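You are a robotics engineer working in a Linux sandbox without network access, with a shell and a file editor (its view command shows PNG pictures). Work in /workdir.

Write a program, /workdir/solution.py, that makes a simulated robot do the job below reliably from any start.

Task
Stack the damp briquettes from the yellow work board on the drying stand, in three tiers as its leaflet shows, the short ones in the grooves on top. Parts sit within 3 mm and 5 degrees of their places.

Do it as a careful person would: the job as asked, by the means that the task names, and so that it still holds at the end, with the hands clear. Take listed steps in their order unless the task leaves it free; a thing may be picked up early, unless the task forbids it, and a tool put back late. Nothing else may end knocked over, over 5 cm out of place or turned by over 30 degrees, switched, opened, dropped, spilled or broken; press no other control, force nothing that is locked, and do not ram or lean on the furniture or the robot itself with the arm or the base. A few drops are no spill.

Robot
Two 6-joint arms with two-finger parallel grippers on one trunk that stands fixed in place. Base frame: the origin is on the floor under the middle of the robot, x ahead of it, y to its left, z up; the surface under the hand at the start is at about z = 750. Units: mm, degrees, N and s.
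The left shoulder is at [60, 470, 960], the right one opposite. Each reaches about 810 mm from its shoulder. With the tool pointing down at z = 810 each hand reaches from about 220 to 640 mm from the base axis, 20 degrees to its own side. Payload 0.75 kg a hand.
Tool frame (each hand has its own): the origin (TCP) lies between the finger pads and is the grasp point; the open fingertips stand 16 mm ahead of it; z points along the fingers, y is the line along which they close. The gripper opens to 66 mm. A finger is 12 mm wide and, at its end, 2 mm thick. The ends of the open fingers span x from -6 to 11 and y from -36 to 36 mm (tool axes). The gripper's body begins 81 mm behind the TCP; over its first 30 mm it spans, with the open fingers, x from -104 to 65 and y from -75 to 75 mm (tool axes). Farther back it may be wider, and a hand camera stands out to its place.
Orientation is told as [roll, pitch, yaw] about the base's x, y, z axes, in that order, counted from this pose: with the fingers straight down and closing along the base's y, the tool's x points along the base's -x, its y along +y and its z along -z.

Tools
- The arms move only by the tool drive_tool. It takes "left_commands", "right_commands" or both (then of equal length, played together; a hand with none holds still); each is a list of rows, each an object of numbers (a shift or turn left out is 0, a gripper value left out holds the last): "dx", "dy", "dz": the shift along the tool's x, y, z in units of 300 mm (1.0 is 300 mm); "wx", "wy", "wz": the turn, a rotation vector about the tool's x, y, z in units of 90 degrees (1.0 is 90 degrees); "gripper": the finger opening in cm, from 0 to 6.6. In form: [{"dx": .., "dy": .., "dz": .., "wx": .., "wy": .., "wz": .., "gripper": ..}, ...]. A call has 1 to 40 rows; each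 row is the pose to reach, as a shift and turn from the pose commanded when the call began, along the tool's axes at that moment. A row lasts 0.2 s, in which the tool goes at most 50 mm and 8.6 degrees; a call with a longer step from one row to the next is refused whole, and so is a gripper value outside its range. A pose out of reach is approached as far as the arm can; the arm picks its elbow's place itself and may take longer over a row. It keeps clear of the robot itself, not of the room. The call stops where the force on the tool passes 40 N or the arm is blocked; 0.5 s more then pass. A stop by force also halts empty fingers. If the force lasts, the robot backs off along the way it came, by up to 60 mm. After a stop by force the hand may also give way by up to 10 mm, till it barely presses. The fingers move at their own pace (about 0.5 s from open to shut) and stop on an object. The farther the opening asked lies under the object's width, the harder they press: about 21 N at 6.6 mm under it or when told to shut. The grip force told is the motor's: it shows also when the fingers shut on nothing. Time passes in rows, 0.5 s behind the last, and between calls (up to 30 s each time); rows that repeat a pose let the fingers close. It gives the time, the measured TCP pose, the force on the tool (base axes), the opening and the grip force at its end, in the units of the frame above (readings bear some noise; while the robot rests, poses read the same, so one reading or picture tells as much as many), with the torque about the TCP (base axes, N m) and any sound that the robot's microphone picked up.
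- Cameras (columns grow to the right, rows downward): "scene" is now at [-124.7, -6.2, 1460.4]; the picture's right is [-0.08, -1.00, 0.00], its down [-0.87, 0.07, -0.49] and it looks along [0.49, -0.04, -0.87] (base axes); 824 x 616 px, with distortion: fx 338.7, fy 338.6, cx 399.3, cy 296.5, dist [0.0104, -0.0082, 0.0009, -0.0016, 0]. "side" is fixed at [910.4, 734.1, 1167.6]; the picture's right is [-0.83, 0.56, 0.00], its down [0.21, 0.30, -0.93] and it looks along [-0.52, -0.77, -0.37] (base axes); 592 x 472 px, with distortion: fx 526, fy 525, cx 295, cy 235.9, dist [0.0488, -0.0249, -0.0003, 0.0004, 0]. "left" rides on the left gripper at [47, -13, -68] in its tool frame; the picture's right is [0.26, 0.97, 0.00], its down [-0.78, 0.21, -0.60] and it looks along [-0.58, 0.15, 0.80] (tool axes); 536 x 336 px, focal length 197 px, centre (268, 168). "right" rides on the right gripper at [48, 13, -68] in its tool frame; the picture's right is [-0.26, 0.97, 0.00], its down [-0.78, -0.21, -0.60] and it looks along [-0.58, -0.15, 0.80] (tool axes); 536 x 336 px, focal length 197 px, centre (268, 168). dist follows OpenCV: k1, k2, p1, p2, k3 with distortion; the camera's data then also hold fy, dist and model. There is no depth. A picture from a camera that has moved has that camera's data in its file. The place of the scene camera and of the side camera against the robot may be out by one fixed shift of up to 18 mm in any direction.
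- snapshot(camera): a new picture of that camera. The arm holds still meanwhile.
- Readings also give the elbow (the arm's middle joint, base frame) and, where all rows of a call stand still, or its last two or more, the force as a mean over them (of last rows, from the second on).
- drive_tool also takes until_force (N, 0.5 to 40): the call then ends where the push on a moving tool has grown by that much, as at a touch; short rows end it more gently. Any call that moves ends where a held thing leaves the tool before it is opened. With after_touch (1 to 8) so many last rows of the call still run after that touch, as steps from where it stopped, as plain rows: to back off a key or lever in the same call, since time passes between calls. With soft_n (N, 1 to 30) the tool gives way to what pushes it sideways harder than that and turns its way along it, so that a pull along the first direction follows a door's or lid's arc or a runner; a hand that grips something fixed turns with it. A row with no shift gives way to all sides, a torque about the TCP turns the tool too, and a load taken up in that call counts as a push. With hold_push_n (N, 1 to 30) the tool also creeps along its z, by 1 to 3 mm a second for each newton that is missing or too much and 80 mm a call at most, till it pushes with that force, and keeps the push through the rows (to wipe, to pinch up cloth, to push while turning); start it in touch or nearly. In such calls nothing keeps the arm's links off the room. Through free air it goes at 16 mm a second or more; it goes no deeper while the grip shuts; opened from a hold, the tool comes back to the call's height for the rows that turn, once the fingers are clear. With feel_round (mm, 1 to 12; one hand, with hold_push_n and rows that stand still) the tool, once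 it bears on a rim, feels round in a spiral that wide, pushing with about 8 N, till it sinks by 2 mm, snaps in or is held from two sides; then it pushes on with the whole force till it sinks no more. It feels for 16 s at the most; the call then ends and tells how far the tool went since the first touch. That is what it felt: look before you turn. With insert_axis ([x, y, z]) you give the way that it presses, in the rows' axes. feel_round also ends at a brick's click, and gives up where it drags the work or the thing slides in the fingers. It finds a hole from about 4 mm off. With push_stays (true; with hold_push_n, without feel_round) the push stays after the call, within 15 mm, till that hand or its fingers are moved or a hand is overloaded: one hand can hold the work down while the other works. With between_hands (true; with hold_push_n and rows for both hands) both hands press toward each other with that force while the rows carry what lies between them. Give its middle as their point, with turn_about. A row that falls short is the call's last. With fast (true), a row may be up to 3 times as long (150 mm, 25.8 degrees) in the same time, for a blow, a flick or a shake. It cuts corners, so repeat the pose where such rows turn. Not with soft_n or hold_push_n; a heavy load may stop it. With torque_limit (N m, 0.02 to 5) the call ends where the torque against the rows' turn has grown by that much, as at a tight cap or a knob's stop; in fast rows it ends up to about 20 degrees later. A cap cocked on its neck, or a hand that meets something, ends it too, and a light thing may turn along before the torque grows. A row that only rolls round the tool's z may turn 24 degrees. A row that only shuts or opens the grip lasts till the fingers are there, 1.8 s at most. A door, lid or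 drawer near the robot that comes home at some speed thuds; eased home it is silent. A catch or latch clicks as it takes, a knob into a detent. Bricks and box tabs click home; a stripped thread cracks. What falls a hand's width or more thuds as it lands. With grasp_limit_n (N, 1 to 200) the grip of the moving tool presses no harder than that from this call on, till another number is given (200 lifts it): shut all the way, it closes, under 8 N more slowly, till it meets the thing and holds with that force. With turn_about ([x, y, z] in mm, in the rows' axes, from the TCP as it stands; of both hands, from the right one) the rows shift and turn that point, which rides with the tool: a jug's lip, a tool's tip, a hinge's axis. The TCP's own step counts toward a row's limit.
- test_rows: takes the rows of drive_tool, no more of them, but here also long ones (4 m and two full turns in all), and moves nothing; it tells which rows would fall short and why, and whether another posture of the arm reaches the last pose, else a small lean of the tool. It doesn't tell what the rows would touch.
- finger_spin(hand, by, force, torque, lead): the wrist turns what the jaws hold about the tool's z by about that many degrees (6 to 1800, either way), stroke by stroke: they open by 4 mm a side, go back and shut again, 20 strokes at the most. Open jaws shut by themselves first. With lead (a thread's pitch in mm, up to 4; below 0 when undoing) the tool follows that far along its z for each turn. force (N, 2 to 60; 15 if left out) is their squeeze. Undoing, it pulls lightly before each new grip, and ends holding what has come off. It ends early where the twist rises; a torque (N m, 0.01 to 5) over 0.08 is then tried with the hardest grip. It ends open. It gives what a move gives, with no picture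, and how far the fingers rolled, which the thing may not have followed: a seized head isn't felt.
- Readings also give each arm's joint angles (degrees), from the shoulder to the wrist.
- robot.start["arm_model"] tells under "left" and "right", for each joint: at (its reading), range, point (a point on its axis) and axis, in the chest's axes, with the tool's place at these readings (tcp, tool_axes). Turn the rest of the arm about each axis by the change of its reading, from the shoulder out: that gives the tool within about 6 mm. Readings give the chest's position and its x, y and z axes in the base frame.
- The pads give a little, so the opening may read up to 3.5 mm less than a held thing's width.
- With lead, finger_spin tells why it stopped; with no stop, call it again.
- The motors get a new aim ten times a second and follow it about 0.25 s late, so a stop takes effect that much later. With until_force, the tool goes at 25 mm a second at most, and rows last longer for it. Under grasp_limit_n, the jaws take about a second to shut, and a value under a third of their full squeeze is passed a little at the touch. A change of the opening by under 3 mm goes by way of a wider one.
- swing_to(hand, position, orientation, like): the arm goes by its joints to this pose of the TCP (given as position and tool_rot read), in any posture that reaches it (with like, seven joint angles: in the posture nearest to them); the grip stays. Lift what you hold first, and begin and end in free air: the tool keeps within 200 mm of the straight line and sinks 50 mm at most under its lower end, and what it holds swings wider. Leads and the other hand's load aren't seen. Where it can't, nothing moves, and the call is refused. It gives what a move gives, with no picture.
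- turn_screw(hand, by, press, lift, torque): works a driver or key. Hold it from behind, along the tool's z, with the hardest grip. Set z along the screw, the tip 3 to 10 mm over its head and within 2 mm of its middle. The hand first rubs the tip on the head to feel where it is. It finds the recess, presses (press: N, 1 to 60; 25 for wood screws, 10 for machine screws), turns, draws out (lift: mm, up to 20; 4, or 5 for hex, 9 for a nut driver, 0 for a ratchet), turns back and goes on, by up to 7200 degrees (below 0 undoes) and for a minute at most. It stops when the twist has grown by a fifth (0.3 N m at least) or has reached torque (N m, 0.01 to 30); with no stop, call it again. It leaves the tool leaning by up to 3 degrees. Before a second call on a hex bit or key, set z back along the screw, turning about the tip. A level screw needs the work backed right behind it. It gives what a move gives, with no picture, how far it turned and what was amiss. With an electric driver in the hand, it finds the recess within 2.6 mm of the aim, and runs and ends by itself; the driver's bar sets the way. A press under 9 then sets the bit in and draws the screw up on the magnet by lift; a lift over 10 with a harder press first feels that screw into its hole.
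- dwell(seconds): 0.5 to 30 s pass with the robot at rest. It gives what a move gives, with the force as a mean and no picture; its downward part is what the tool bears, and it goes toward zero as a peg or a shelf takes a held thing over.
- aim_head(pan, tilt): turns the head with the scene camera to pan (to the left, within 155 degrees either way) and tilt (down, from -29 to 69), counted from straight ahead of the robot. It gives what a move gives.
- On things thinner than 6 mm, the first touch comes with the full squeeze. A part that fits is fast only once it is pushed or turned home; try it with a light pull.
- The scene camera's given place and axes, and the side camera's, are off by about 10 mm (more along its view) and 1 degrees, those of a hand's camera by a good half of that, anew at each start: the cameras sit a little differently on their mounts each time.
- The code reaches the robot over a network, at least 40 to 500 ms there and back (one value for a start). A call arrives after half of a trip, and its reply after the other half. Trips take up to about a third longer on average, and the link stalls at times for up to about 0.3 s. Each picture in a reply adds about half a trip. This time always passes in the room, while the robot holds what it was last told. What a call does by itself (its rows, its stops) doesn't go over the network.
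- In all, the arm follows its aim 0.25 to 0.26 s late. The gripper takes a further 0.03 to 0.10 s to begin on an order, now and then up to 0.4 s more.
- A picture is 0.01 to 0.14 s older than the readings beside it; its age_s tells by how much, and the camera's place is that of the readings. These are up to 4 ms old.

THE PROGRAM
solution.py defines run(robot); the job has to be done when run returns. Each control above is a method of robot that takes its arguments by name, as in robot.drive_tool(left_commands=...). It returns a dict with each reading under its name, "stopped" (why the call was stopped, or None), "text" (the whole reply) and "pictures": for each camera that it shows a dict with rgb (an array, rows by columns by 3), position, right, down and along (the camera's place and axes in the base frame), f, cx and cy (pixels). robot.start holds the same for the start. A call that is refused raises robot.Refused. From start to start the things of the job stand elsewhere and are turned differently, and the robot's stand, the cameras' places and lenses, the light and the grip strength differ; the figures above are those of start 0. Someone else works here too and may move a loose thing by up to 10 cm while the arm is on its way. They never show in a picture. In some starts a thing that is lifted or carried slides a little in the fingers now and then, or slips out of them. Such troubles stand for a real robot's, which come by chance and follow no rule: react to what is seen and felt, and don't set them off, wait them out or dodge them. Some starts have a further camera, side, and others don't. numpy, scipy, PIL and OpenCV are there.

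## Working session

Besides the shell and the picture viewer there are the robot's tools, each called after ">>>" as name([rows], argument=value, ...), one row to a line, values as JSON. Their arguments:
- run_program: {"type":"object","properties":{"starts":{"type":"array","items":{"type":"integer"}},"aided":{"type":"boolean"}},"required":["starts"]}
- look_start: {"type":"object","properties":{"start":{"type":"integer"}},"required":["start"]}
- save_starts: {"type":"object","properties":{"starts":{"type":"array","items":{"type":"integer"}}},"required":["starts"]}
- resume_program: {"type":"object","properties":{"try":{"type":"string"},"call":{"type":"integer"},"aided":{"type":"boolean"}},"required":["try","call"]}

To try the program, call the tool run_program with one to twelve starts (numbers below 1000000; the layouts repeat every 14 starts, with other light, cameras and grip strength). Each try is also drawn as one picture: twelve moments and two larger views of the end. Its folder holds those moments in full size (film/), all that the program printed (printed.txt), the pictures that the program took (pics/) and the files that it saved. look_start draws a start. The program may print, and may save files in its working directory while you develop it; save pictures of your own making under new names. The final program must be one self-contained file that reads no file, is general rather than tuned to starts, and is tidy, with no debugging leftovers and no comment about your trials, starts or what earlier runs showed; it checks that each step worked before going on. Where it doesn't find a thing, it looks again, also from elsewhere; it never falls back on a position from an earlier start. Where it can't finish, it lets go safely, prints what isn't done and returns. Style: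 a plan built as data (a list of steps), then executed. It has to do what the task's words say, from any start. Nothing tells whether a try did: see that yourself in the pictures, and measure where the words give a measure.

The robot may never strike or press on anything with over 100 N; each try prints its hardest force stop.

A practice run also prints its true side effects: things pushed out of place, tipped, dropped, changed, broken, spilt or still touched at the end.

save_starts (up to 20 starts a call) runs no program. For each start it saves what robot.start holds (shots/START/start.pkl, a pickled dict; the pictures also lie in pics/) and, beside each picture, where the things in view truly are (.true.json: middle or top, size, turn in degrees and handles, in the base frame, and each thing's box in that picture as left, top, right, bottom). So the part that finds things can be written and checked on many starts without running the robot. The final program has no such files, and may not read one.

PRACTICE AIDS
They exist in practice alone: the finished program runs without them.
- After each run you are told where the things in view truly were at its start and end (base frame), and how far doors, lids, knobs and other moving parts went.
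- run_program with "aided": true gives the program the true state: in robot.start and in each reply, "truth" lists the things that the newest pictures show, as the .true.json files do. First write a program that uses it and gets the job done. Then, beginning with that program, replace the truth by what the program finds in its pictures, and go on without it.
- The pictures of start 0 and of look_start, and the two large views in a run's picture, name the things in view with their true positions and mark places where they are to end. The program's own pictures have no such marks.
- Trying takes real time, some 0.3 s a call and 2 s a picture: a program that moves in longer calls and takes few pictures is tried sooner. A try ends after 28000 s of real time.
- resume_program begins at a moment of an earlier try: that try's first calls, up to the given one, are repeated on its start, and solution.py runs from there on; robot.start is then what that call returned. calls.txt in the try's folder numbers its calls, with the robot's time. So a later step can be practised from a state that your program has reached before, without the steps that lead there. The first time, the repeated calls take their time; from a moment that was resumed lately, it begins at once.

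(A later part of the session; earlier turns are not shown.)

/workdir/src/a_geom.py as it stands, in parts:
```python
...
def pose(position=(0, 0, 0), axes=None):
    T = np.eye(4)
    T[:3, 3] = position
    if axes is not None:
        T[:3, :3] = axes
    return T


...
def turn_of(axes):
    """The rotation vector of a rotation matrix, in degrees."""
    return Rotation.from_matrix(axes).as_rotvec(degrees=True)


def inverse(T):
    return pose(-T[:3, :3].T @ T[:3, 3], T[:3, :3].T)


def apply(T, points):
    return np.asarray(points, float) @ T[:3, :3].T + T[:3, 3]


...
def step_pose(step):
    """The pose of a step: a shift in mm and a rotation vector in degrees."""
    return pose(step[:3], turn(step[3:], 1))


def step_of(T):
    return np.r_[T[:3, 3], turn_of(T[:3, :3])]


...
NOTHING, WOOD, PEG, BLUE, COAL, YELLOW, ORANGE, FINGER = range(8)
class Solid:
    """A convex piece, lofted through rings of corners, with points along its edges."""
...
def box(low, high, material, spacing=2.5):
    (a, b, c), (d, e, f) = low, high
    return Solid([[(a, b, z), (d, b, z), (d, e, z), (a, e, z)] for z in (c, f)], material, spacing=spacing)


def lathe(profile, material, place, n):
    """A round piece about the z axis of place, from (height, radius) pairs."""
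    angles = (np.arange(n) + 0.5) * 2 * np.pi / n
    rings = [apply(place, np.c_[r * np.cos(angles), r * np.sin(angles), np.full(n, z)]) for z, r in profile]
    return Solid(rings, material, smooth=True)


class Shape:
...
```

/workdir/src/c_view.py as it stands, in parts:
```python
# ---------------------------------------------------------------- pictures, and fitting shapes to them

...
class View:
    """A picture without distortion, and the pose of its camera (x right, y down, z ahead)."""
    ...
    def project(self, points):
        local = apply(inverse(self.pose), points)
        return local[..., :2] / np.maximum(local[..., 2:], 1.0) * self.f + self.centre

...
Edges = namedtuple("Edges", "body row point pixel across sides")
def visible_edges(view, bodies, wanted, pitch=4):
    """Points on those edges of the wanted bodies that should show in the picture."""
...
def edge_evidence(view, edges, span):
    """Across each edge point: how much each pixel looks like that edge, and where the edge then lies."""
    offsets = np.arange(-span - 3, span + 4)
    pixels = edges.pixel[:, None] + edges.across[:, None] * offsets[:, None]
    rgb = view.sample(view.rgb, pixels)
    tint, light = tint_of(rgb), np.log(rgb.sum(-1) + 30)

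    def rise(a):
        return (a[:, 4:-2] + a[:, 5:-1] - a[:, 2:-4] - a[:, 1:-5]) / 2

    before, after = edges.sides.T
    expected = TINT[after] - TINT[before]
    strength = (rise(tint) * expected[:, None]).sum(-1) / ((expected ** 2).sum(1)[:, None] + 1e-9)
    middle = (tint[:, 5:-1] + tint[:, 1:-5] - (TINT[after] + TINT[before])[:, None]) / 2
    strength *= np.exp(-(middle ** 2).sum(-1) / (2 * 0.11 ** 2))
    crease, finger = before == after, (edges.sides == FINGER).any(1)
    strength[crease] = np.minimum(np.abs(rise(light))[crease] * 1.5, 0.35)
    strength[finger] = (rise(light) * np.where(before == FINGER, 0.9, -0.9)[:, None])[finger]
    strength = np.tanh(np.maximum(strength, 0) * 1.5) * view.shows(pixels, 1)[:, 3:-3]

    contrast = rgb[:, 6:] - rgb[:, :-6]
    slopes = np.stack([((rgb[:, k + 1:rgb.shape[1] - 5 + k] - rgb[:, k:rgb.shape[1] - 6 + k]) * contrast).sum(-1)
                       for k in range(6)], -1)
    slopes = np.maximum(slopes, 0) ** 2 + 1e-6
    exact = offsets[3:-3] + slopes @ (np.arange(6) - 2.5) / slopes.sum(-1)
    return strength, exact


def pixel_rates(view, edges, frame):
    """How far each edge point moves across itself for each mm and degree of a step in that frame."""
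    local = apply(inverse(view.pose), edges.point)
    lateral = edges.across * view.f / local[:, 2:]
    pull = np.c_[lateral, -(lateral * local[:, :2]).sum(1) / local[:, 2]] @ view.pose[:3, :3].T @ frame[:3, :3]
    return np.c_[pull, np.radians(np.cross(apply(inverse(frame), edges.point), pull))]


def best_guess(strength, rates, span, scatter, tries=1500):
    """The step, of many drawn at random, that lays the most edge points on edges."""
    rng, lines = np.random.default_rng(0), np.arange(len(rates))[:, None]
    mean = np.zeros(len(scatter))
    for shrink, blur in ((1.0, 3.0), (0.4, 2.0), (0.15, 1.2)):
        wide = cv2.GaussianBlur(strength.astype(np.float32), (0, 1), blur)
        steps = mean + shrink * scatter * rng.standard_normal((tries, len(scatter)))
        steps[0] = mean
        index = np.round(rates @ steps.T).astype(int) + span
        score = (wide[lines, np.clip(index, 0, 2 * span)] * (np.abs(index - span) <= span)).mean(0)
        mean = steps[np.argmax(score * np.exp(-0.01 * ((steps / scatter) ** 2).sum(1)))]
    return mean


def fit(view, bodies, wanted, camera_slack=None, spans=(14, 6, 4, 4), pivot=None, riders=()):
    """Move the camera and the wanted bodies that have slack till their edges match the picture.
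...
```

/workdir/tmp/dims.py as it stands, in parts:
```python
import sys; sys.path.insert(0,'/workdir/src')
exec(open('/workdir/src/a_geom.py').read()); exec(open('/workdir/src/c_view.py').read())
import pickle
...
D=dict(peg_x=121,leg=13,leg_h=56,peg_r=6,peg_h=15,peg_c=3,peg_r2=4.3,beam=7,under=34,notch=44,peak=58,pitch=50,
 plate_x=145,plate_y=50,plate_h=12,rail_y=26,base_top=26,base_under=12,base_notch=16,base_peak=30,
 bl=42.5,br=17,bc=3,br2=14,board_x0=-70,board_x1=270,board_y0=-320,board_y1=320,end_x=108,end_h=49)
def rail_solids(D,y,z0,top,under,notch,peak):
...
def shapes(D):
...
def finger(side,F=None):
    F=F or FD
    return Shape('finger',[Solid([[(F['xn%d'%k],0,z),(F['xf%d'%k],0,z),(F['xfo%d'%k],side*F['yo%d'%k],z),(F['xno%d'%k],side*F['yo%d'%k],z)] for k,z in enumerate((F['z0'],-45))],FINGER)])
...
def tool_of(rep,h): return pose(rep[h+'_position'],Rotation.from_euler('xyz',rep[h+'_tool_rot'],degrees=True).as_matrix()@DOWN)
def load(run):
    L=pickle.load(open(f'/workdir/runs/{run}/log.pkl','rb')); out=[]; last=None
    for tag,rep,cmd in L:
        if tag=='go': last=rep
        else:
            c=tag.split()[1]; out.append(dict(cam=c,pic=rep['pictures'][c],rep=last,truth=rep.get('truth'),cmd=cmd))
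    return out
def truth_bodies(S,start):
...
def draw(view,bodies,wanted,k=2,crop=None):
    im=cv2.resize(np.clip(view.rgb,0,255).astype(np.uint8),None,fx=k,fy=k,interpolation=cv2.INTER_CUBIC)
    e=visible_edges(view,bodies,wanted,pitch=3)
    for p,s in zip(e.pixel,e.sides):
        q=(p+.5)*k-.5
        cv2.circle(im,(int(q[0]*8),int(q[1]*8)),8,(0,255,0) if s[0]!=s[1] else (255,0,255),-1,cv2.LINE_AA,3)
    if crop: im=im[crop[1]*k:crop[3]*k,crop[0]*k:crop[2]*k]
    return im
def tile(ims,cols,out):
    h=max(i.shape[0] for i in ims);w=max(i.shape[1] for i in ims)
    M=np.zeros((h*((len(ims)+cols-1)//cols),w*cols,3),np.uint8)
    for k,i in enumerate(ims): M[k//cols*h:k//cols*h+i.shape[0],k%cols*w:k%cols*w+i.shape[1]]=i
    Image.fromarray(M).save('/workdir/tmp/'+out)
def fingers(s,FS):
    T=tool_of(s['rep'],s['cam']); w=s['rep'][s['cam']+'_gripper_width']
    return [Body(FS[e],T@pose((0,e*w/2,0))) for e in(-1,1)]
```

View /workdir/tmp/m1.png

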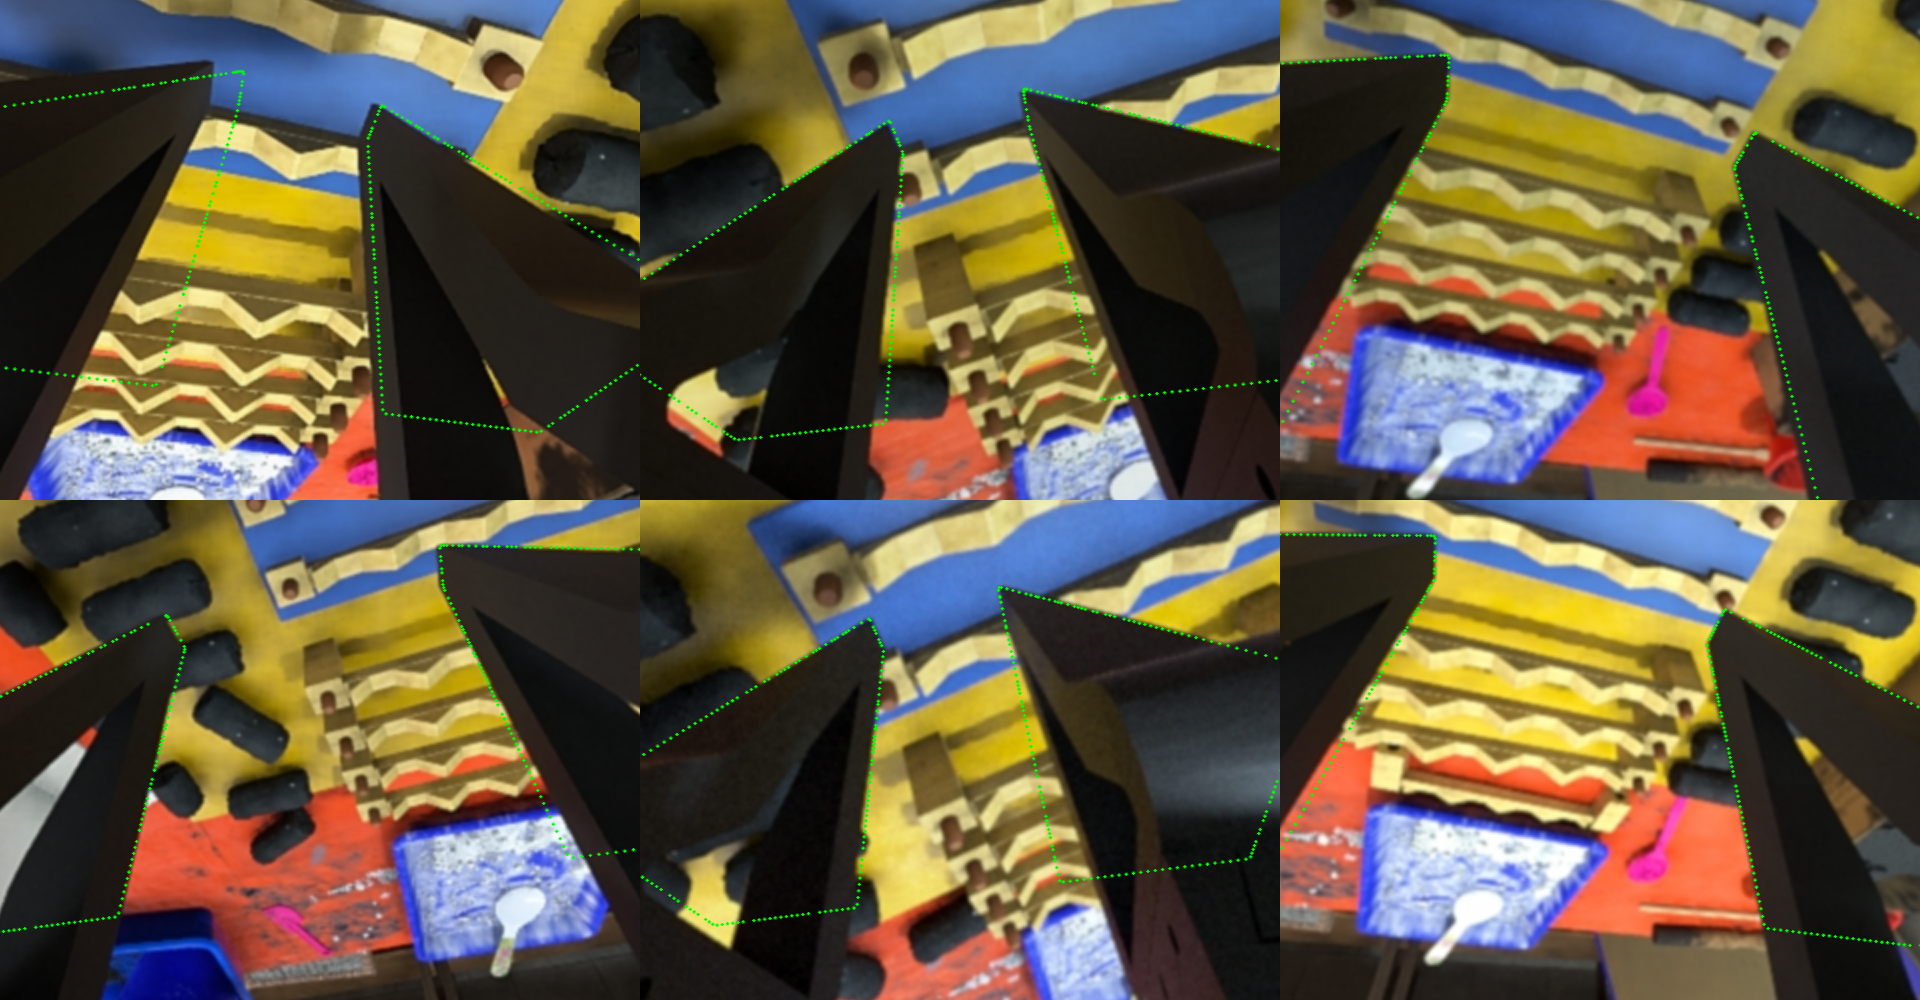

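```bash
cd /workdir/src; python3 - <<'E'
s=open('c_view.py').read()
s=s.replace("""    strength[finger] = (rise(light) * np.where(before == FINGER, 0.9, -0.9)[:, None])[finger]
""","""    if finger.any():
        first = (before == FINGER)[:, None]
        inner = np.where(first, rgb[:, :-6].max(-1), rgb[:, 6:].max(-1))
        strength[finger] = (rise(light) * np.where(first, 0.9, -0.9) * np.clip((100 - inner) / 40, 0, 1))[finger]
""")
s=s.replace("""    for shrink, blur in ((1.0, 3.0), (0.4, 2.0), (0.15, 1.2)):
        wide""","""    for shrink, blur in ((1.0, max(3.0, span / 7)), (0.4, max(2.0, span / 14)), (0.15, 1.2)):
        wide""")
open('c_view.py','w').write(s)
E
cd ../tmp; cat > calf.py <<'E'
from dims import *
groups=[]
for st in (2,4,7,8,13):
    P=load(f'005_start{st}')
    for h in('left','right'): groups.append([s for s in P if s['cam']==h])
for st in range(14):
    if st in (2,4,7,8,13): continue
    d=pickle.load(open(f'../shots/{st}/start.pkl','rb'))
    for h in('left','right'): groups.append([dict(cam=h,pic=d['pictures'][h],rep=d)])
def finger2(side,F):
    return Shape('finger',[Solid([[(F['xn%d'%k],side*F['yi%d'%k],z),(F['xf%d'%k],side*F['yi%d'%k],z),(F['xf%d'%k],side*F['yo%d'%k],z),(F['xn%d'%k],side*F['yo%d'%k],z)] for k,z in enumerate((16,-14))],FINGER,spacing=1.0)])
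F=dict(xn0=7.5,xf0=-2.5,yo0=1.0,xn1=13.8,xf1=-8.5,yo1=14,yi0=0,yi1=0)
K=list(F); M=np.zeros((len(groups),6)); sl=np.array([5,5,5,.4,.4,.4])
FS={e:finger2(e,F) for e in(-1,1)}
for gi,G in enumerate(groups):
    for s in G: s['v']=View(s['pic']); s['p0']=s['v'].pose.copy()
    s=G[0]; B=fingers(s,FS); fit(s['v'],B,B,sl,spans=(45,14,6,4)); M[gi]=step_of(inverse(s['p0'])@s['v'].pose)
    print(M[gi].round(1),[round(b.support,2) for b in B],end=' | ' if gi%2==0 else '\n')
for it,span in enumerate((10,10,6,6,4,4,4,4)):
    FS={e:finger2(e,F) for e in(-1,1)}
    dF={k:{e:finger2(e,{**F,k:F[k]+1e-4}) for e in(-1,1)} for k in K}
    n=len(K)+6*len(groups); H=np.zeros((n,n)); g=np.zeros(n); res=[]; ims=[]
    for gi,G in enumerate(groups):
        for s in G:
            v=s['v']
            v.pose=s['p0']@step_pose(M[gi]); B=fingers(s,FS)
            e=visible_edges(v,B,B)
            loc=np.array([B[b].shape.edges[r,:3] for b,r in zip(e.body,e.row)])
            e=Edges(*[a[loc[:,2]>-13.5] for a in e])
            st,ex=edge_evidence(v,e,span); off=np.arange(-span,span+1)
            pk=(st**2*np.exp(-off**2/(2*span**2))).argmax(1); i=np.arange(len(pk)); r=ex[i,pk]; w=st[i,pk]**2/(1+(r/(span/3))**2)**2
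            J=np.zeros((len(r),n)); J[:,len(K)+6*gi:len(K)+6*gi+6]=-pixel_rates(v,e,v.pose)
            for j,k in enumerate(K):
                for b,side in enumerate((-1,1)):
                    m=e.body==b; P2=apply(B[b].pose,dF[k][side].edges[e.row[m],:3])
                    J[m,j]=((v.project(P2)-e.pixel[m])*e.across[m]).sum(1)/1e-4
            H+=J.T@(J*w[:,None])/3; g+=J.T@(w*r)/3; res+=list(r[st[i,pk]>.5])
            if it==7 and (gi in(0,4,5) and s is G[1] or gi in (2,) and s is G[2] or gi in (4,9) and s is G[0]): ims.append(draw(v,B,B,k=2,crop=(110,70,430,250)))
    pr=np.r_[np.full(len(K),.01),np.tile(sl**-2.,len(groups))]; g[len(K):]-=(M/sl**2).ravel()
    d=np.linalg.solve(H+np.diag(pr),g)
    for j,k in enumerate(K): F[k]+=d[j]
    M+=d[len(K):].reshape(-1,6)
    print(span,np.median(np.abs(res)).round(2),{k:round(float(F[k]),1) for k in K})
print(M.mean(0).round(2),M.std(0).round(2),np.abs(M).max(0).round(1)); tile(ims,3,'m1.png')
pickle.dump(M,open('mounts.pkl','wb'))
E
python3 calf.py
```

```text
[ 7.1  1.3 12.3 -0.1  0.  -0.3] [0.58, 0.59] | [-0.5 -0.1 -2.1  0.   0.  -0.1] [0.38, 0.58]
[ 0.4  0.4 10.2 -0.1 -0.  -0.2] [0.58, 0.48] | [ 3.   5.1  2.4 -0.1  0.1 -0.1] [0.57, 0.66]
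[-3.1  8.7  7.2 -0.1 -0.1 -0.2] [0.51, 0.48] | [ 2.5  0.8 -4.4 -0.1  0.1 -0.2] [0.56, 0.62]
[-4.1  3.3 -0.4 -0.1 -0.1  0.2] [0.55, 0.52] | [-5.2 -3.6 -7.6  0.1 -0.   0.2] [0.47, 0.55]
[ 4.2  6.   5.5 -0.  -0.  -0.1] [0.61, 0.43] | [-4.9  1.  -8.1 -0.  -0.   0.1] [0.24, 0.66]
[ 1.5 -4.4  3.3  0.  -0.   0.3] [0.57, 0.26] | [ 0.3  4.1 -2.2 -0.1  0.   0. ] [0.64, 0.5]
[ 6.4  0.4 -2.  -0.1 -0.   0.1] [0.68, 0.37] | [ 0.5 -4.1  2.8 -0.   0.1 -0. ] [0.7, 0.61]
[ 2.  -3.7  5.7  0.  -0.   0. ] [0.63, 0.47] | [-3.3  5.7  1.7  0.1 -0.2  0.6] [0.68, 0.5]
[-0.6  6.5 -2.  -0.1 -0.  -0.1] [0.64, 0.37] | [-0.7  3.1  9.  -0.   0.   0.3] [0.64, 0.54]
[-0.  -3.7 -5.6  0.  -0.  -0.1] [0.48, 0.47] | [ 5.1 -0.4  5.4 -0.1  0.2 -0.2] [0.64, 0.43]
[-3.7  0.  -7.9 -0.  -0.   0.1] [0.4, 0.7] | [ 1.3  6.2  3.6 -0.   0.   0.1] [0.62, 0.49]
[ 1.5 -3.3 -1.8  0.  -0.  -0. ] [0.59, 0.58] | [-1.5  4.8  1.8 -0.1  0.1 -0.1] [0.61, 0.53]
[ 0.4 -3.5 -1.4  0.  -0.  -0.1] [0.59, 0.57] | [ 3.7 -8.   0.5  0.1  0.1  0.2] [0.63, 0.46]
[-5.1  1.5 -2.9 -0.  -0.1 -0.1] [0.46, 0.52] | [ 1.   7.3  3.8 -0.1  0.1  0.3] [0.63, 0.6]
10 0.74 {'xn0': 8.7, 'xf0': -1.2, 'yo0': 1.2, 'xn1': 14.9, 'xf1': -10.4, 'yo1': 14.0, 'yi0': -0.0, 'yi1': 2.0}
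10 0.57 {'xn0': 8.8, 'xf0': -1.1, 'yo0': 1.2, 'xn1': 14.9, 'xf1': -11.3, 'yo1': 14.1, 'yi0': -0.1, 'yi1': 2.5}
6 0.5 {'xn0': 8.7, 'xf0': -1.1, 'yo0': 1.3, 'xn1': 14.8, 'xf1': -11.8, 'yo1': 14.3, 'yi0': -0.1, 'yi1': 2.7}
6 0.47 {'xn0': 8.7, 'xf0': -1.2, 'yo0': 1.3, 'xn1': 14.8, 'xf1': -12.0, 'yo1': 14.3, 'yi0': -0.1, 'yi1': 2.9}
4 0.44 {'xn0': 8.6, 'xf0': -1.2, 'yo0': 1.4, 'xn1': 14.8, 'xf1': -12.1, 'yo1': 14.4, 'yi0': -0.1, 'yi1': 3.0}
4 0.42 {'xn0': 8.7, 'xf0': -1.1, 'yo0': 1.4, 'xn1': 14.8, 'xf1': -12.2, 'yo1': 14.4, 'yi0': -0.1, 'yi1': 3.0}
4 0.41 {'xn0': 8.7, 'xf0': -1.1, 'yo0': 1.4, 'xn1': 14.8, 'xf1': -12.2, 'yo1': 14.4, 'yi0': -0.1, 'yi1': 3.0}
4 0.39 {'xn0': 8.7, 'xf0': -1.1, 'yo0': 1.4, 'xn1': 14.8, 'xf1': -12.2, 'yo1': 14.3, 'yi0': -0.1, 'yi1': 3.0}
[ 0.29  0.38 -0.54  0.01 -0.01  0.02] [3.42 4.27 6.02 0.08 0.09 0.28] [ 6.8  8.4 13.7  0.2  0.2  0.7]
```

View /workdir/tmp/m1.png

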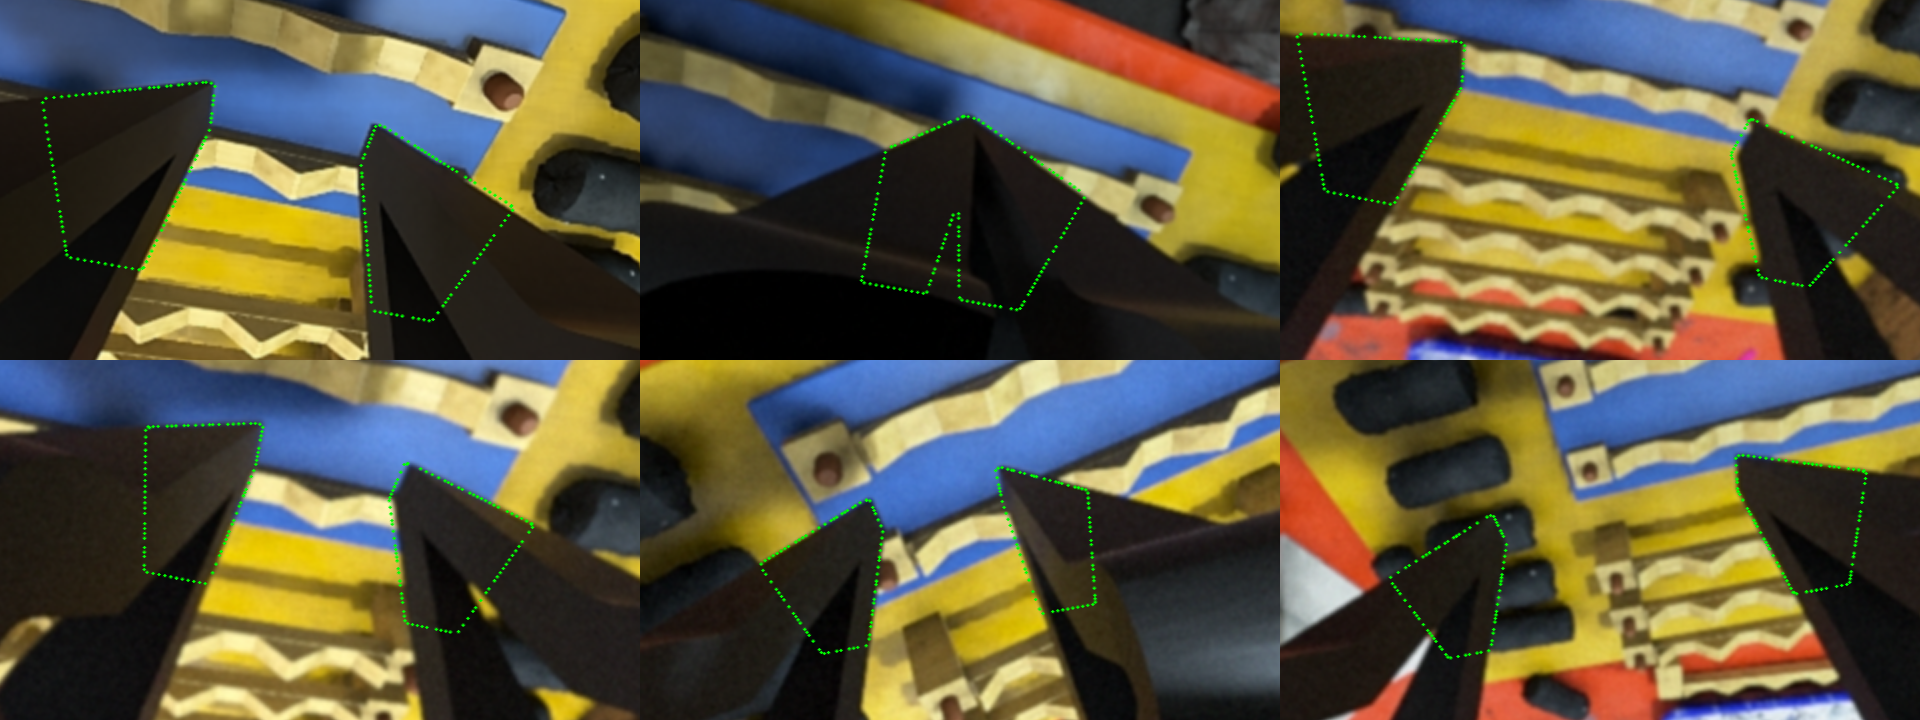

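```bash
cd /workdir/tmp; cat >> dims.py <<'E'
def finger(side):
    def ring(z,xf,xn,yi,yo): return [(xn,side*yi,z),(xf,side*yi,z),(xf,side*yo,z),(xn,side*yo,z)]
    return Shape('finger',[Solid([ring(16,-1.1,8.7,-.1,1.4),ring(-14,-12.2,14.8,3,14.3)],FINGER,spacing=1.0),
       Solid([ring(-14,-12.2,14.8,3,14.3),ring(-66,-33,27,5,50)],FINGER,spacing=1e3)])
E
cat > cald.py <<'E'
from dims import *
import sys,os
M=pickle.load(open('mounts.pkl','rb')); FS={e:finger(e) for e in(-1,1)}
D.update(plate_x=141,plate_y=58,rail_y=29,sdx=0,sdy=0,board_x0=-80,board_y0=-330,board_y1=330)
if os.path.exists('D.pkl'): D.update(pickle.load(open('D.pkl','rb')))
def shp(D):
    S=shapes(D)
    for s in [S['stand']]:
        for so in s.solids:
            so.planes[:,3]+=so.planes[:,:3]@(-D['sdy'],D['sdx'],0)
        s.edges[:,:3]+=(-D['sdy'],D['sdx'],0)
    return S
K=[k for k in D if k not in('leg','board_y1')]
pics=[]
for j,st in enumerate((2,4,7,8,13)):
    for s in load(f'005_start{st}'):
        s['st']=st; v=s['v']=View(s['pic'])
        if s['cam']!='scene':
            v.pose=v.pose@step_pose(M[2*j+(s['cam']=='right')]); s['F']=fingers(s,FS); s['rel']=[inverse(v.pose)@f.pose for f in s['F']]
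        else: s['F']=[]; s['rel']=[]
        s['p0']=v.pose.copy(); pics.append(s)
if os.path.exists('poses.pkl') and len(sys.argv)>2:
    for s,p in zip(pics,pickle.load(open('poses.pkl','rb'))): s['v'].pose=p
else:
    S=shp(D)
    for s in pics:
        B=truth_bodies(S,s['st']); W=[b for b in B if b.shape.name in('rail','long','stand')]
        fit(s['v'],B+s['F'],W,np.array([6,6,6,2,2,2.]),spans=(25,14,6),riders=s['F'])
for span in eval(sys.argv[1]):
    S=shp(D); dS={k:shp({**D,k:D[k]+1e-5}) for k in K}
    nk=len(K); H=np.zeros((nk,nk)); g=np.zeros(nk); keep=[]; res=[]
    for s in pics:
        v=s['v']
        for f,r in zip(s['F'],s['rel']): f.pose=v.pose@r
        B=truth_bodies(S,s['st'])+s['F']; W=[b for b in B if b.shape.name in('rail','long','stand','board')]
        e=visible_edges(v,B,W); st,ex=edge_evidence(v,e,span); off=np.arange(-span,span+1)
        pk=(st**2*np.exp(-off**2/(2*span**2))).argmax(1); i=np.arange(len(pk)); r=ex[i,pk]; w=st[i,pk]**2/(1+(r/(span/3))**2)**2/5
        A=np.zeros((len(r),nk)); C=-pixel_rates(v,e,v.pose)
        for b in np.unique(e.body):
            m=e.body==b; nm=B[b].shape.name
            for j,k in enumerate(K):
                A[m,j]=((v.project(apply(B[b].pose,dS[k][nm].edges[e.row[m],:3]))-e.pixel[m])*e.across[m]).sum(1)/1e-5
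        Cc=np.linalg.inv(C.T@(C*w[:,None])+np.diag([1e-2]*3+[1e-1]*3)); AC=A.T@(C*w[:,None]); gc=C.T@(w*r)
        H+=A.T@(A*w[:,None])-AC@Cc@AC.T; g+=A.T@(w*r)-AC@Cc@gc; keep.append((Cc,AC,gc)); s['res']=np.median(np.abs(r[st[i,pk]>.4])); res.append(s['res'])
    d=np.linalg.solve(H+np.eye(nk)*.05,g)
    for j,k in enumerate(K): D[k]+=d[j]
    for s,(Cc,AC,gc) in zip(pics,keep): s['v'].pose=s['v'].pose@step_pose(Cc@(gc-AC.T@d))
    print(span,np.median(res).round(2),np.max(res).round(2))
print({k:round(float(D[k]),1) for k in K})
pickle.dump(D,open('D.pkl','wb')); pickle.dump([s['v'].pose for s in pics],open('poses.pkl','wb'))
S=shp(D); ims=[]
for i in (2,4,13+8,13+10):
    s=pics[i]
    for f,r in zip(s['F'],s['rel']): f.pose=s['v'].pose@r
    B=truth_bodies(S,s['st'])+s['F']; ims.append(draw(s['v'],B,B[:2]+B[3:],crop=(40,0,500,280)))
tile(ims,2,'m1.png')
E
rm -f D.pkl poses.pkl; time python3 cald.py "(12,12,8,8,6,6,4,4,4)"
```

```text
12 1.38 2.28
12 0.75 1.24
8 0.52 0.79
8 0.46 0.67
6 0.45 0.61
6 0.43 0.56
4 0.4 0.54
4 0.37 0.53
4 0.37 0.52
{'peg_x': 121.1, 'leg_h': 56.2, 'peg_r': 5.3, 'peg_h': 14.6, 'peg_c': 3.2, 'peg_r2': 3.2, 'beam': 6.9, 'under': 44.9, 'notch': 54.8, 'peak': 68.4, 'pitch': 53.0, 'plate_x': 139.1, 'plate_y': 57.1, 'plate_h': 16.8, 'rail_y': 28.0, 'base_top': 28.1, 'base_under': 12.0, 'base_notch': 27.5, 'base_peak': 40.1, 'bl': 41.1, 'br': 18.0, 'bc': 4.7, 'br2': 14.7, 'board_x0': -75.4, 'board_x1': 273.3, 'board_y0': -329.0, 'end_x': 108.0, 'end_h': 26.5, 'sdx': 4.1, 'sdy': -0.1}
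real	2m31.283s
user	3m33.796s
sys	0m2.244s
```

View /workdir/tmp/m1.png

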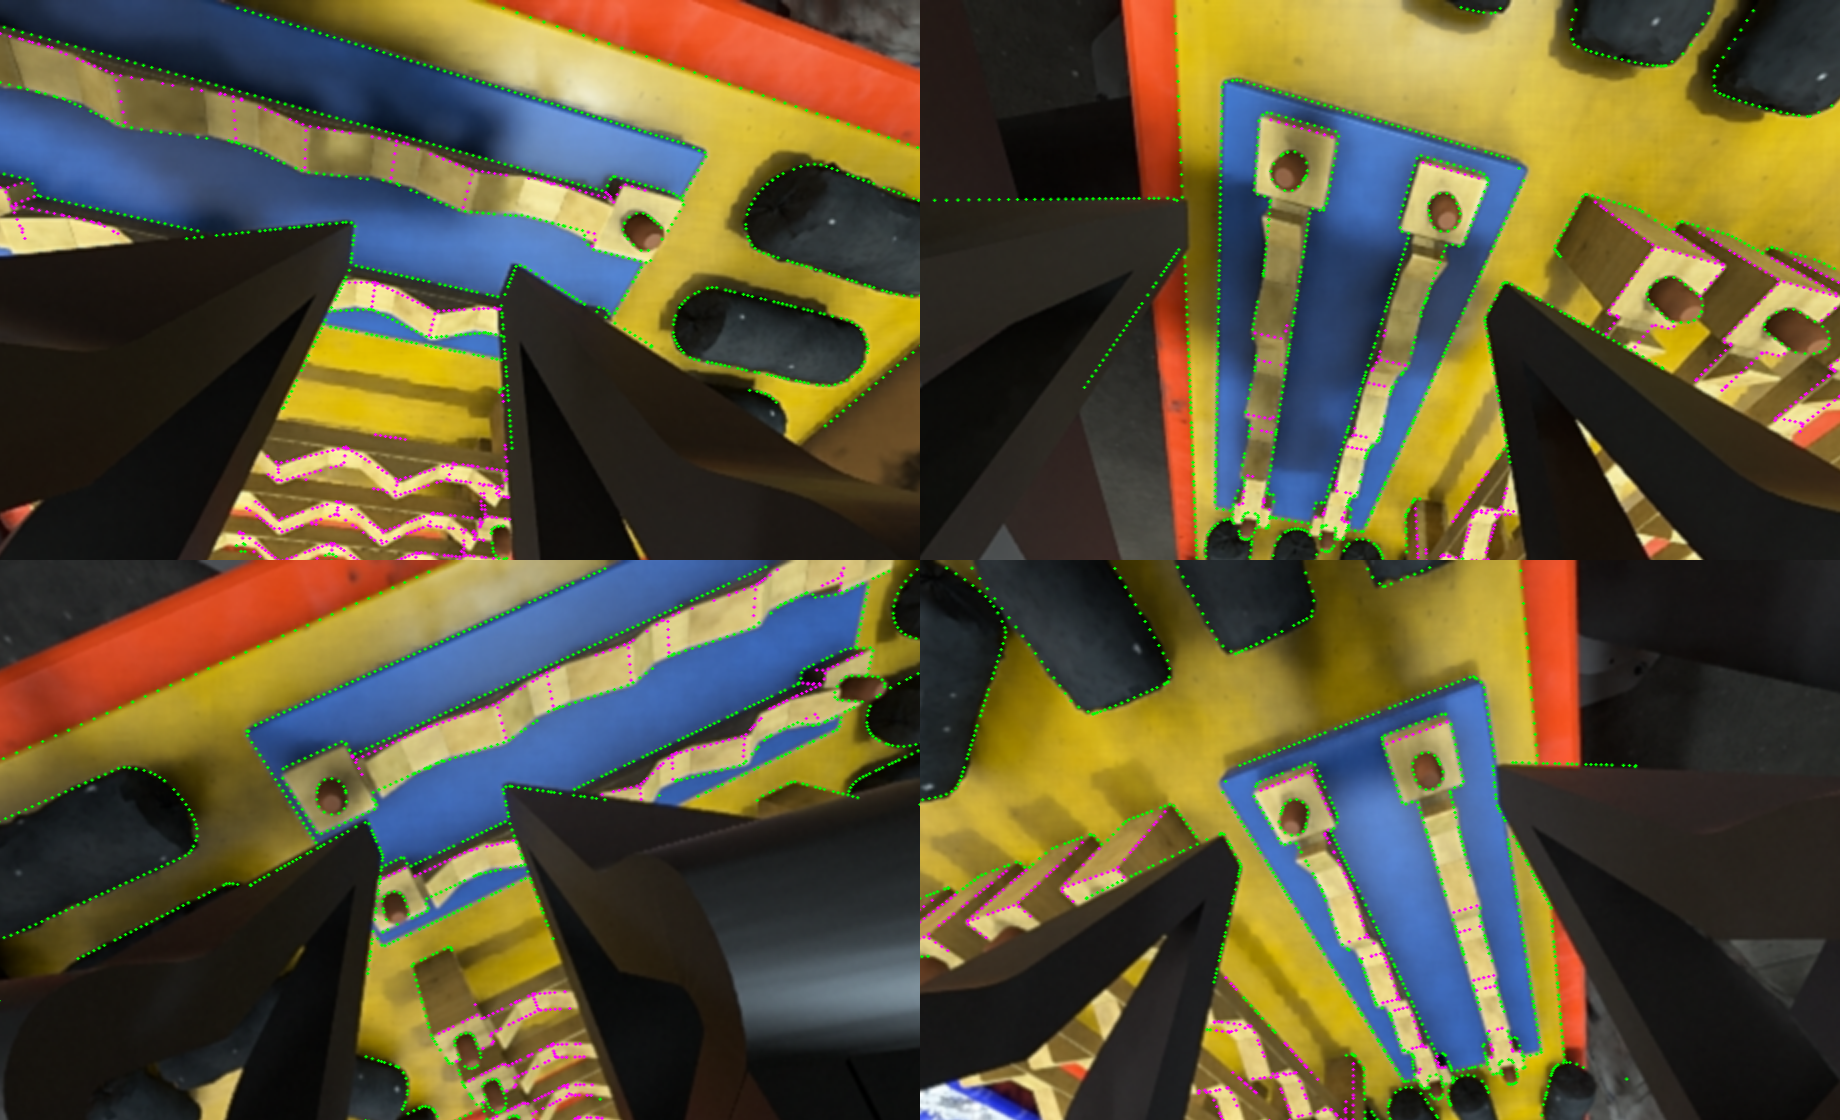

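```bash
cd /workdir/tmp; python3 -c "
from dims import *
a=np.array(Image.open('../runs/004_start0/pics/027_right.png').convert('RGB'))[110:215,190:350]
b=np.array(Image.open('../runs/004_start0/pics/025_right.png').convert('RGB'))[125:215,195:355]
c=np.array(Image.open('../runs/004_start0/pics/033_right.png').convert('RGB'))[85:165,260:360]
d=np.array(Image.open('../runs/004_start0/pics/064_right.png').convert('RGB'))[40:145,180:340]
tile([cv2.resize(i,None,fx=4.5,fy=4.5,interpolation=cv2.INTER_CUBIC) for i in (a,b,c,d)],2,'m1.png')
"
```

```text
(no output)
```

View /workdir/tmp/m1.png

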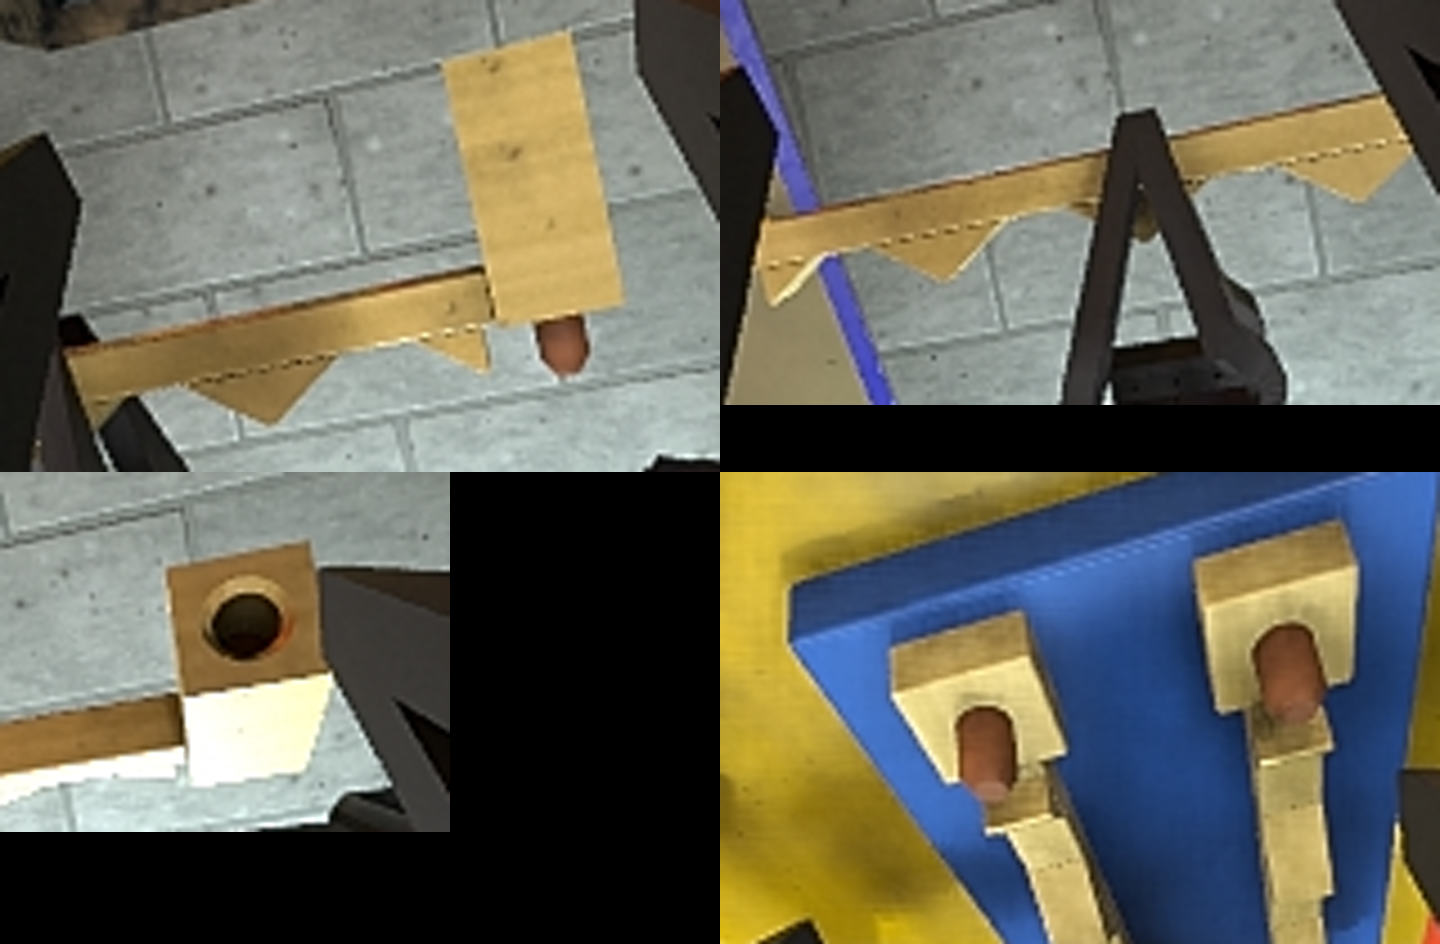

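```bash
cd /workdir/tmp; cat >> dims.py <<'E'
def rail_solids(D,y,z0,top,under,notch,peak):
    s=[]
    for e in(-1,1):
        x=e*D['peg_x']; l=D['leg']
        s.append(box((x-l,y-l,z0),(x+l,y+l,top),WOOD))
        s.append(lathe([(0,D['peg_r']),(D['peg_h']-D['peg_c'],D['peg_r']),(D['peg_h'],D['peg_r2'])],PEG,pose((x,y,top)),12))
    b=D['beam'];x=D['peg_x']-D['leg'];p=D['pitch'];t=D['tooth']
    s.append(box((-x,y-b,under),(x,y+b,notch),WOOD))
    for k in(-1,0,1):
        s.append(Solid([[(k*p-t,v,notch),(k*p+t,v,notch),(k*p,v,peak)] for v in(y-b,y+b)],WOOD))
    for e in(-1,1):
        s.append(Solid([[(e*D['end0'],v,notch),(e*D['end_x'],v,notch),(e*D['end_x'],v,notch+D['end_h'])] for v in(y-b,y+b)],WOOD))
    return s
E
python3 -c "
import pickle
D=pickle.load(open('D.pkl','rb')); D.update(tooth=16,end0=90,end_x=104,end_h=10,notch=56,base_notch=28,peak=69,base_peak=41); pickle.dump(D,open('D.pkl','wb'))"
OMP_NUM_THREADS=1 OPENBLAS_NUM_THREADS=1 python3 cald.py "(6,6,4,4,4,3,3,3)" 1
```

```text
6 0.37 0.52
6 0.36 0.49
4 0.33 0.47
4 0.31 0.45
4 0.31 0.45
3 0.3 0.44
3 0.29 0.43
3 0.29 0.43
{'peg_x': 121.0, 'leg_h': 56.3, 'peg_r': 5.3, 'peg_h': 14.9, 'peg_c': 3.3, 'peg_r2': 3.1, 'beam': 7.1, 'under': 45.1, 'notch': 56.0, 'peak': 69.9, 'pitch': 54.0, 'plate_x': 139.1, 'plate_y': 57.1, 'plate_h': 16.9, 'rail_y': 28.0, 'base_top': 28.1, 'base_under': 12.0, 'base_notch': 28.0, 'base_peak': 41.7, 'bl': 41.0, 'br': 18.0, 'bc': 4.9, 'br2': 15.0, 'board_x0': -75.4, 'board_x1': 273.4, 'board_y0': -329.0, 'end_x': 104.4, 'end_h': 10.9, 'sdx': 4.0, 'sdy': -0.1, 'tooth': 18.8, 'end0': 89.0}
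```

```bash
cd /workdir
cd tmp; cat > kin.py <<'E'
from dims import *
np.set_printoptions(linewidth=200,suppress=True,precision=1)
M=pickle.load(open('mounts.pkl','rb')); poses=pickle.load(open('poses.pkl','rb')); k=0; out={}
for j,st in enumerate((2,4,7,8,13)):
    for s in load(f'005_start{st}'):
        P=poses[k]; k+=1; v=View(s['pic'])
        if s['cam']=='scene':
            print(st,'scene',P[:3,3]-v.pose[:3,3],turn_of(P[:3,:3]@v.pose[:3,:3].T)); continue
        T=tool_of(s['rep'],s['cam']); mount=inverse(T)@v.pose@step_pose(M[2*j+(s['cam']=='right')])
        Tt=P@inverse(mount)
        out.setdefault((st,s['cam']),[]).append((T,Tt,s['rep'][s['cam']+'_joint angles'],P,v.pose,s['cmd'][s['cam']]))
        if st in(2,4,13): print(st,s['cam'][0],T[:3,3].round(0),'dp',Tt[:3,3]-T[:3,3],'dr',turn_of(Tt[:3,:3]@T[:3,:3].T),'lag',T[:3,3]-s['cmd'][s['cam']][0])
pickle.dump(out,open('kin.pkl','wb'))
E
python3 kin.py
```

```text
2 scene [  7.  -15.7 -10.6] [-0.   0.3 -0.7]
2 l [295.  58. 962.] dp [0.6 3.2 2.4] dr [ 0.1  0.6 -0.9] lag [-0.1 -1.2  1.5]
2 l [294.  99. 875.] dp [0.4 2.9 2.2] dr [ 0.1  0.5 -0.8] lag [-0.8  0.1 -5.4]
2 l [273.  60. 883.] dp [1.  2.6 2.9] dr [-0.3  0.5 -0.8] lag [-2.   0.7  3.4]
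2 l [316. 178. 875.] dp [0.3 2.4 2.4] dr [ 0.   1.3 -0.7] lag [ 1.4 -0.8 -4.7]
2 l [442. 178. 902.] dp [-0.   2.   2.6] dr [-0.2  1.4 -0.8] lag [-2.6 -1.3  1.8]
2 l [374. 276. 855.] dp [-0.5  1.8  2.3] dr [-0.3  1.3 -0.6] lag [-0.6 -3.5 -5.3]
2 r [296. -44. 958.] dp [ 0.9 -1.5 -1.4] dr [-0.6  1.1  1.5] lag [ 1.2 -3.  -1.8]
2 r [296. -41. 870.] dp [ 0.6 -2.  -1.6] dr [-0.5  0.7  1.6] lag [  1.   -0.1 -10.1]
2 r [274.  -2. 881.] dp [ 1.1 -1.6 -1.3] dr [0.  0.7 1.7] lag [-1.  -1.3  0.8]
2 r [316. -82. 871.] dp [ 0.9 -2.3 -0.7] dr [-1.4  0.8  1.4] lag [ 1.2 -1.2 -9.2]
2 r [ 415. -106.  901.] dp [ 0.3 -1.7 -0.3] dr [-1.2  0.9  1.4] lag [-0.3 -4.5  0.9]
2 r [ 375. -160.  853.] dp [ 0.7 -1.6 -0.3] dr [-1.1  0.8  1.4] lag [ 0.2  0.9 -6.7]
4 scene [-23.2   3.5   9.2] [ 0.6  0.4 -0.2]
4 l [394.  60. 963.] dp [2.3 5.4 2.1] dr [1.4 1.7 4. ] lag [-0.6  0.7  3.1]
4 l [395.  99. 871.] dp [2.1 4.8 1.9] dr [1.3 1.7 4.2] lag [-0.3  0.3 -8.9]
4 l [376.  60. 883.] dp [2.1 4.8 3.2] dr [2.1 1.5 3.6] lag [1.  0.7 2.9]
4 l [413. 178. 874.] dp [0.7 4.6 2. ] dr [1.2 1.9 4.2] lag [-1.6 -1.  -6.4]
4 l [546. 180. 902.] dp [-0.6  4.5  1.9] dr [0.9 2.1 4. ] lag [1.2 0.9 2.4]
4 l [474. 279. 854.] dp [-0.   3.2  1.6] dr [0.6 2.1 4.3] lag [-1.  -0.1 -6.2]
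4 r [396. -42. 960.] dp [-2.   3.3  1.4] dr [ 3.   0.2 -3.4] lag [ 1.2 -0.7  0.5]
4 r [395. -42. 869.] dp [0.2 2.6 3.5] dr [ 2.9  0.5 -4.3] lag [ -0.1  -0.8 -11.4]
4 r [373.  -2. 880.] dp [1.6 3.1 4.6] dr [ 2.   1.2 -4.5] lag [-1.8 -0.5  0.2]
4 r [415. -81. 869.] dp [-1.7  3.   1.2] dr [ 2.8  0.6 -4. ] lag [  0.   -0.4 -11.4]
4 r [ 517. -100.  901.] dp [-1.3  1.5  1.1] dr [ 2.9  0.4 -3.3] lag [1.8 0.5 1.2]
4 r [ 469. -164.  844.] dp [-0.8  2.3  0.9] dr [ 2.7  0.  -4.1] lag [ -6.3  -3.3 -15.7]
7 scene [  0.7   8.2 -11.7] [0.4 1.  0.5]
8 scene [  1.5  15.5 -12.2] [0.  0.4 0.2]
13 scene [-0.6 -1.8 -8.5] [-0.1 -0.7  0.1]
13 l [294.  61. 961.] dp [4.3 4.8 0.1] dr [ 2.  -1.4  2.1] lag [-0.5  2.1  1. ]
13 l [295.  98. 875.] dp [3.4 4.8 0.1] dr [ 2.1 -1.3  1.4] lag [-0.1 -1.2 -4.7]
13 l [275.  61. 882.] dp [ 1.8  5.5 -1.1] dr [ 3.  -1.8  1.5] lag [-0.3  1.6  2. ]
13 l [314. 178. 877.] dp [2.6 4.5 0.2] dr [ 2.6 -0.7  1.2] lag [-0.8 -1.1 -2.7]
13 l [444. 179. 901.] dp [1.5 3.  0.3] dr [ 3.  -0.4  1.8] lag [-0.8  0.1  1.2]
13 l [375. 277. 856.] dp [ 0.9  3.5 -0.1] dr [2.7 0.1 1. ] lag [ 0.4 -1.8 -3.6]
13 r [296. -44. 959.] dp [-2.9  4.   1.2] dr [ 1.2 -0.3  0.6] lag [ 0.7 -3.2 -1.1]
13 r [298. -45. 870.] dp [-1.7  4.4  2.2] dr [ 1.1 -0.6  0.5] lag [  2.7  -3.6 -10. ]
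13 r [277.  -4. 879.] dp [-1.2  3.9  2.2] dr [ 1.2 -0.7  0.3] lag [ 2.  -2.7 -0.6]
13 r [317. -83. 870.] dp [-2.5  4.3  1.2] dr [ 1.  -0.3  0.5] lag [ 1.7 -1.7 -9.8]
13 r [ 416. -104.  901.] dp [-2.   3.1  1.6] dr [ 0.9 -0.5  0.6] lag [ 1.3 -2.8  0.7]
13 r [ 374. -161.  852.] dp [-1.1  4.3  1. ] dr [ 0.9 -0.6  0.6] lag [-0.6 -0.3 -8. ]
```

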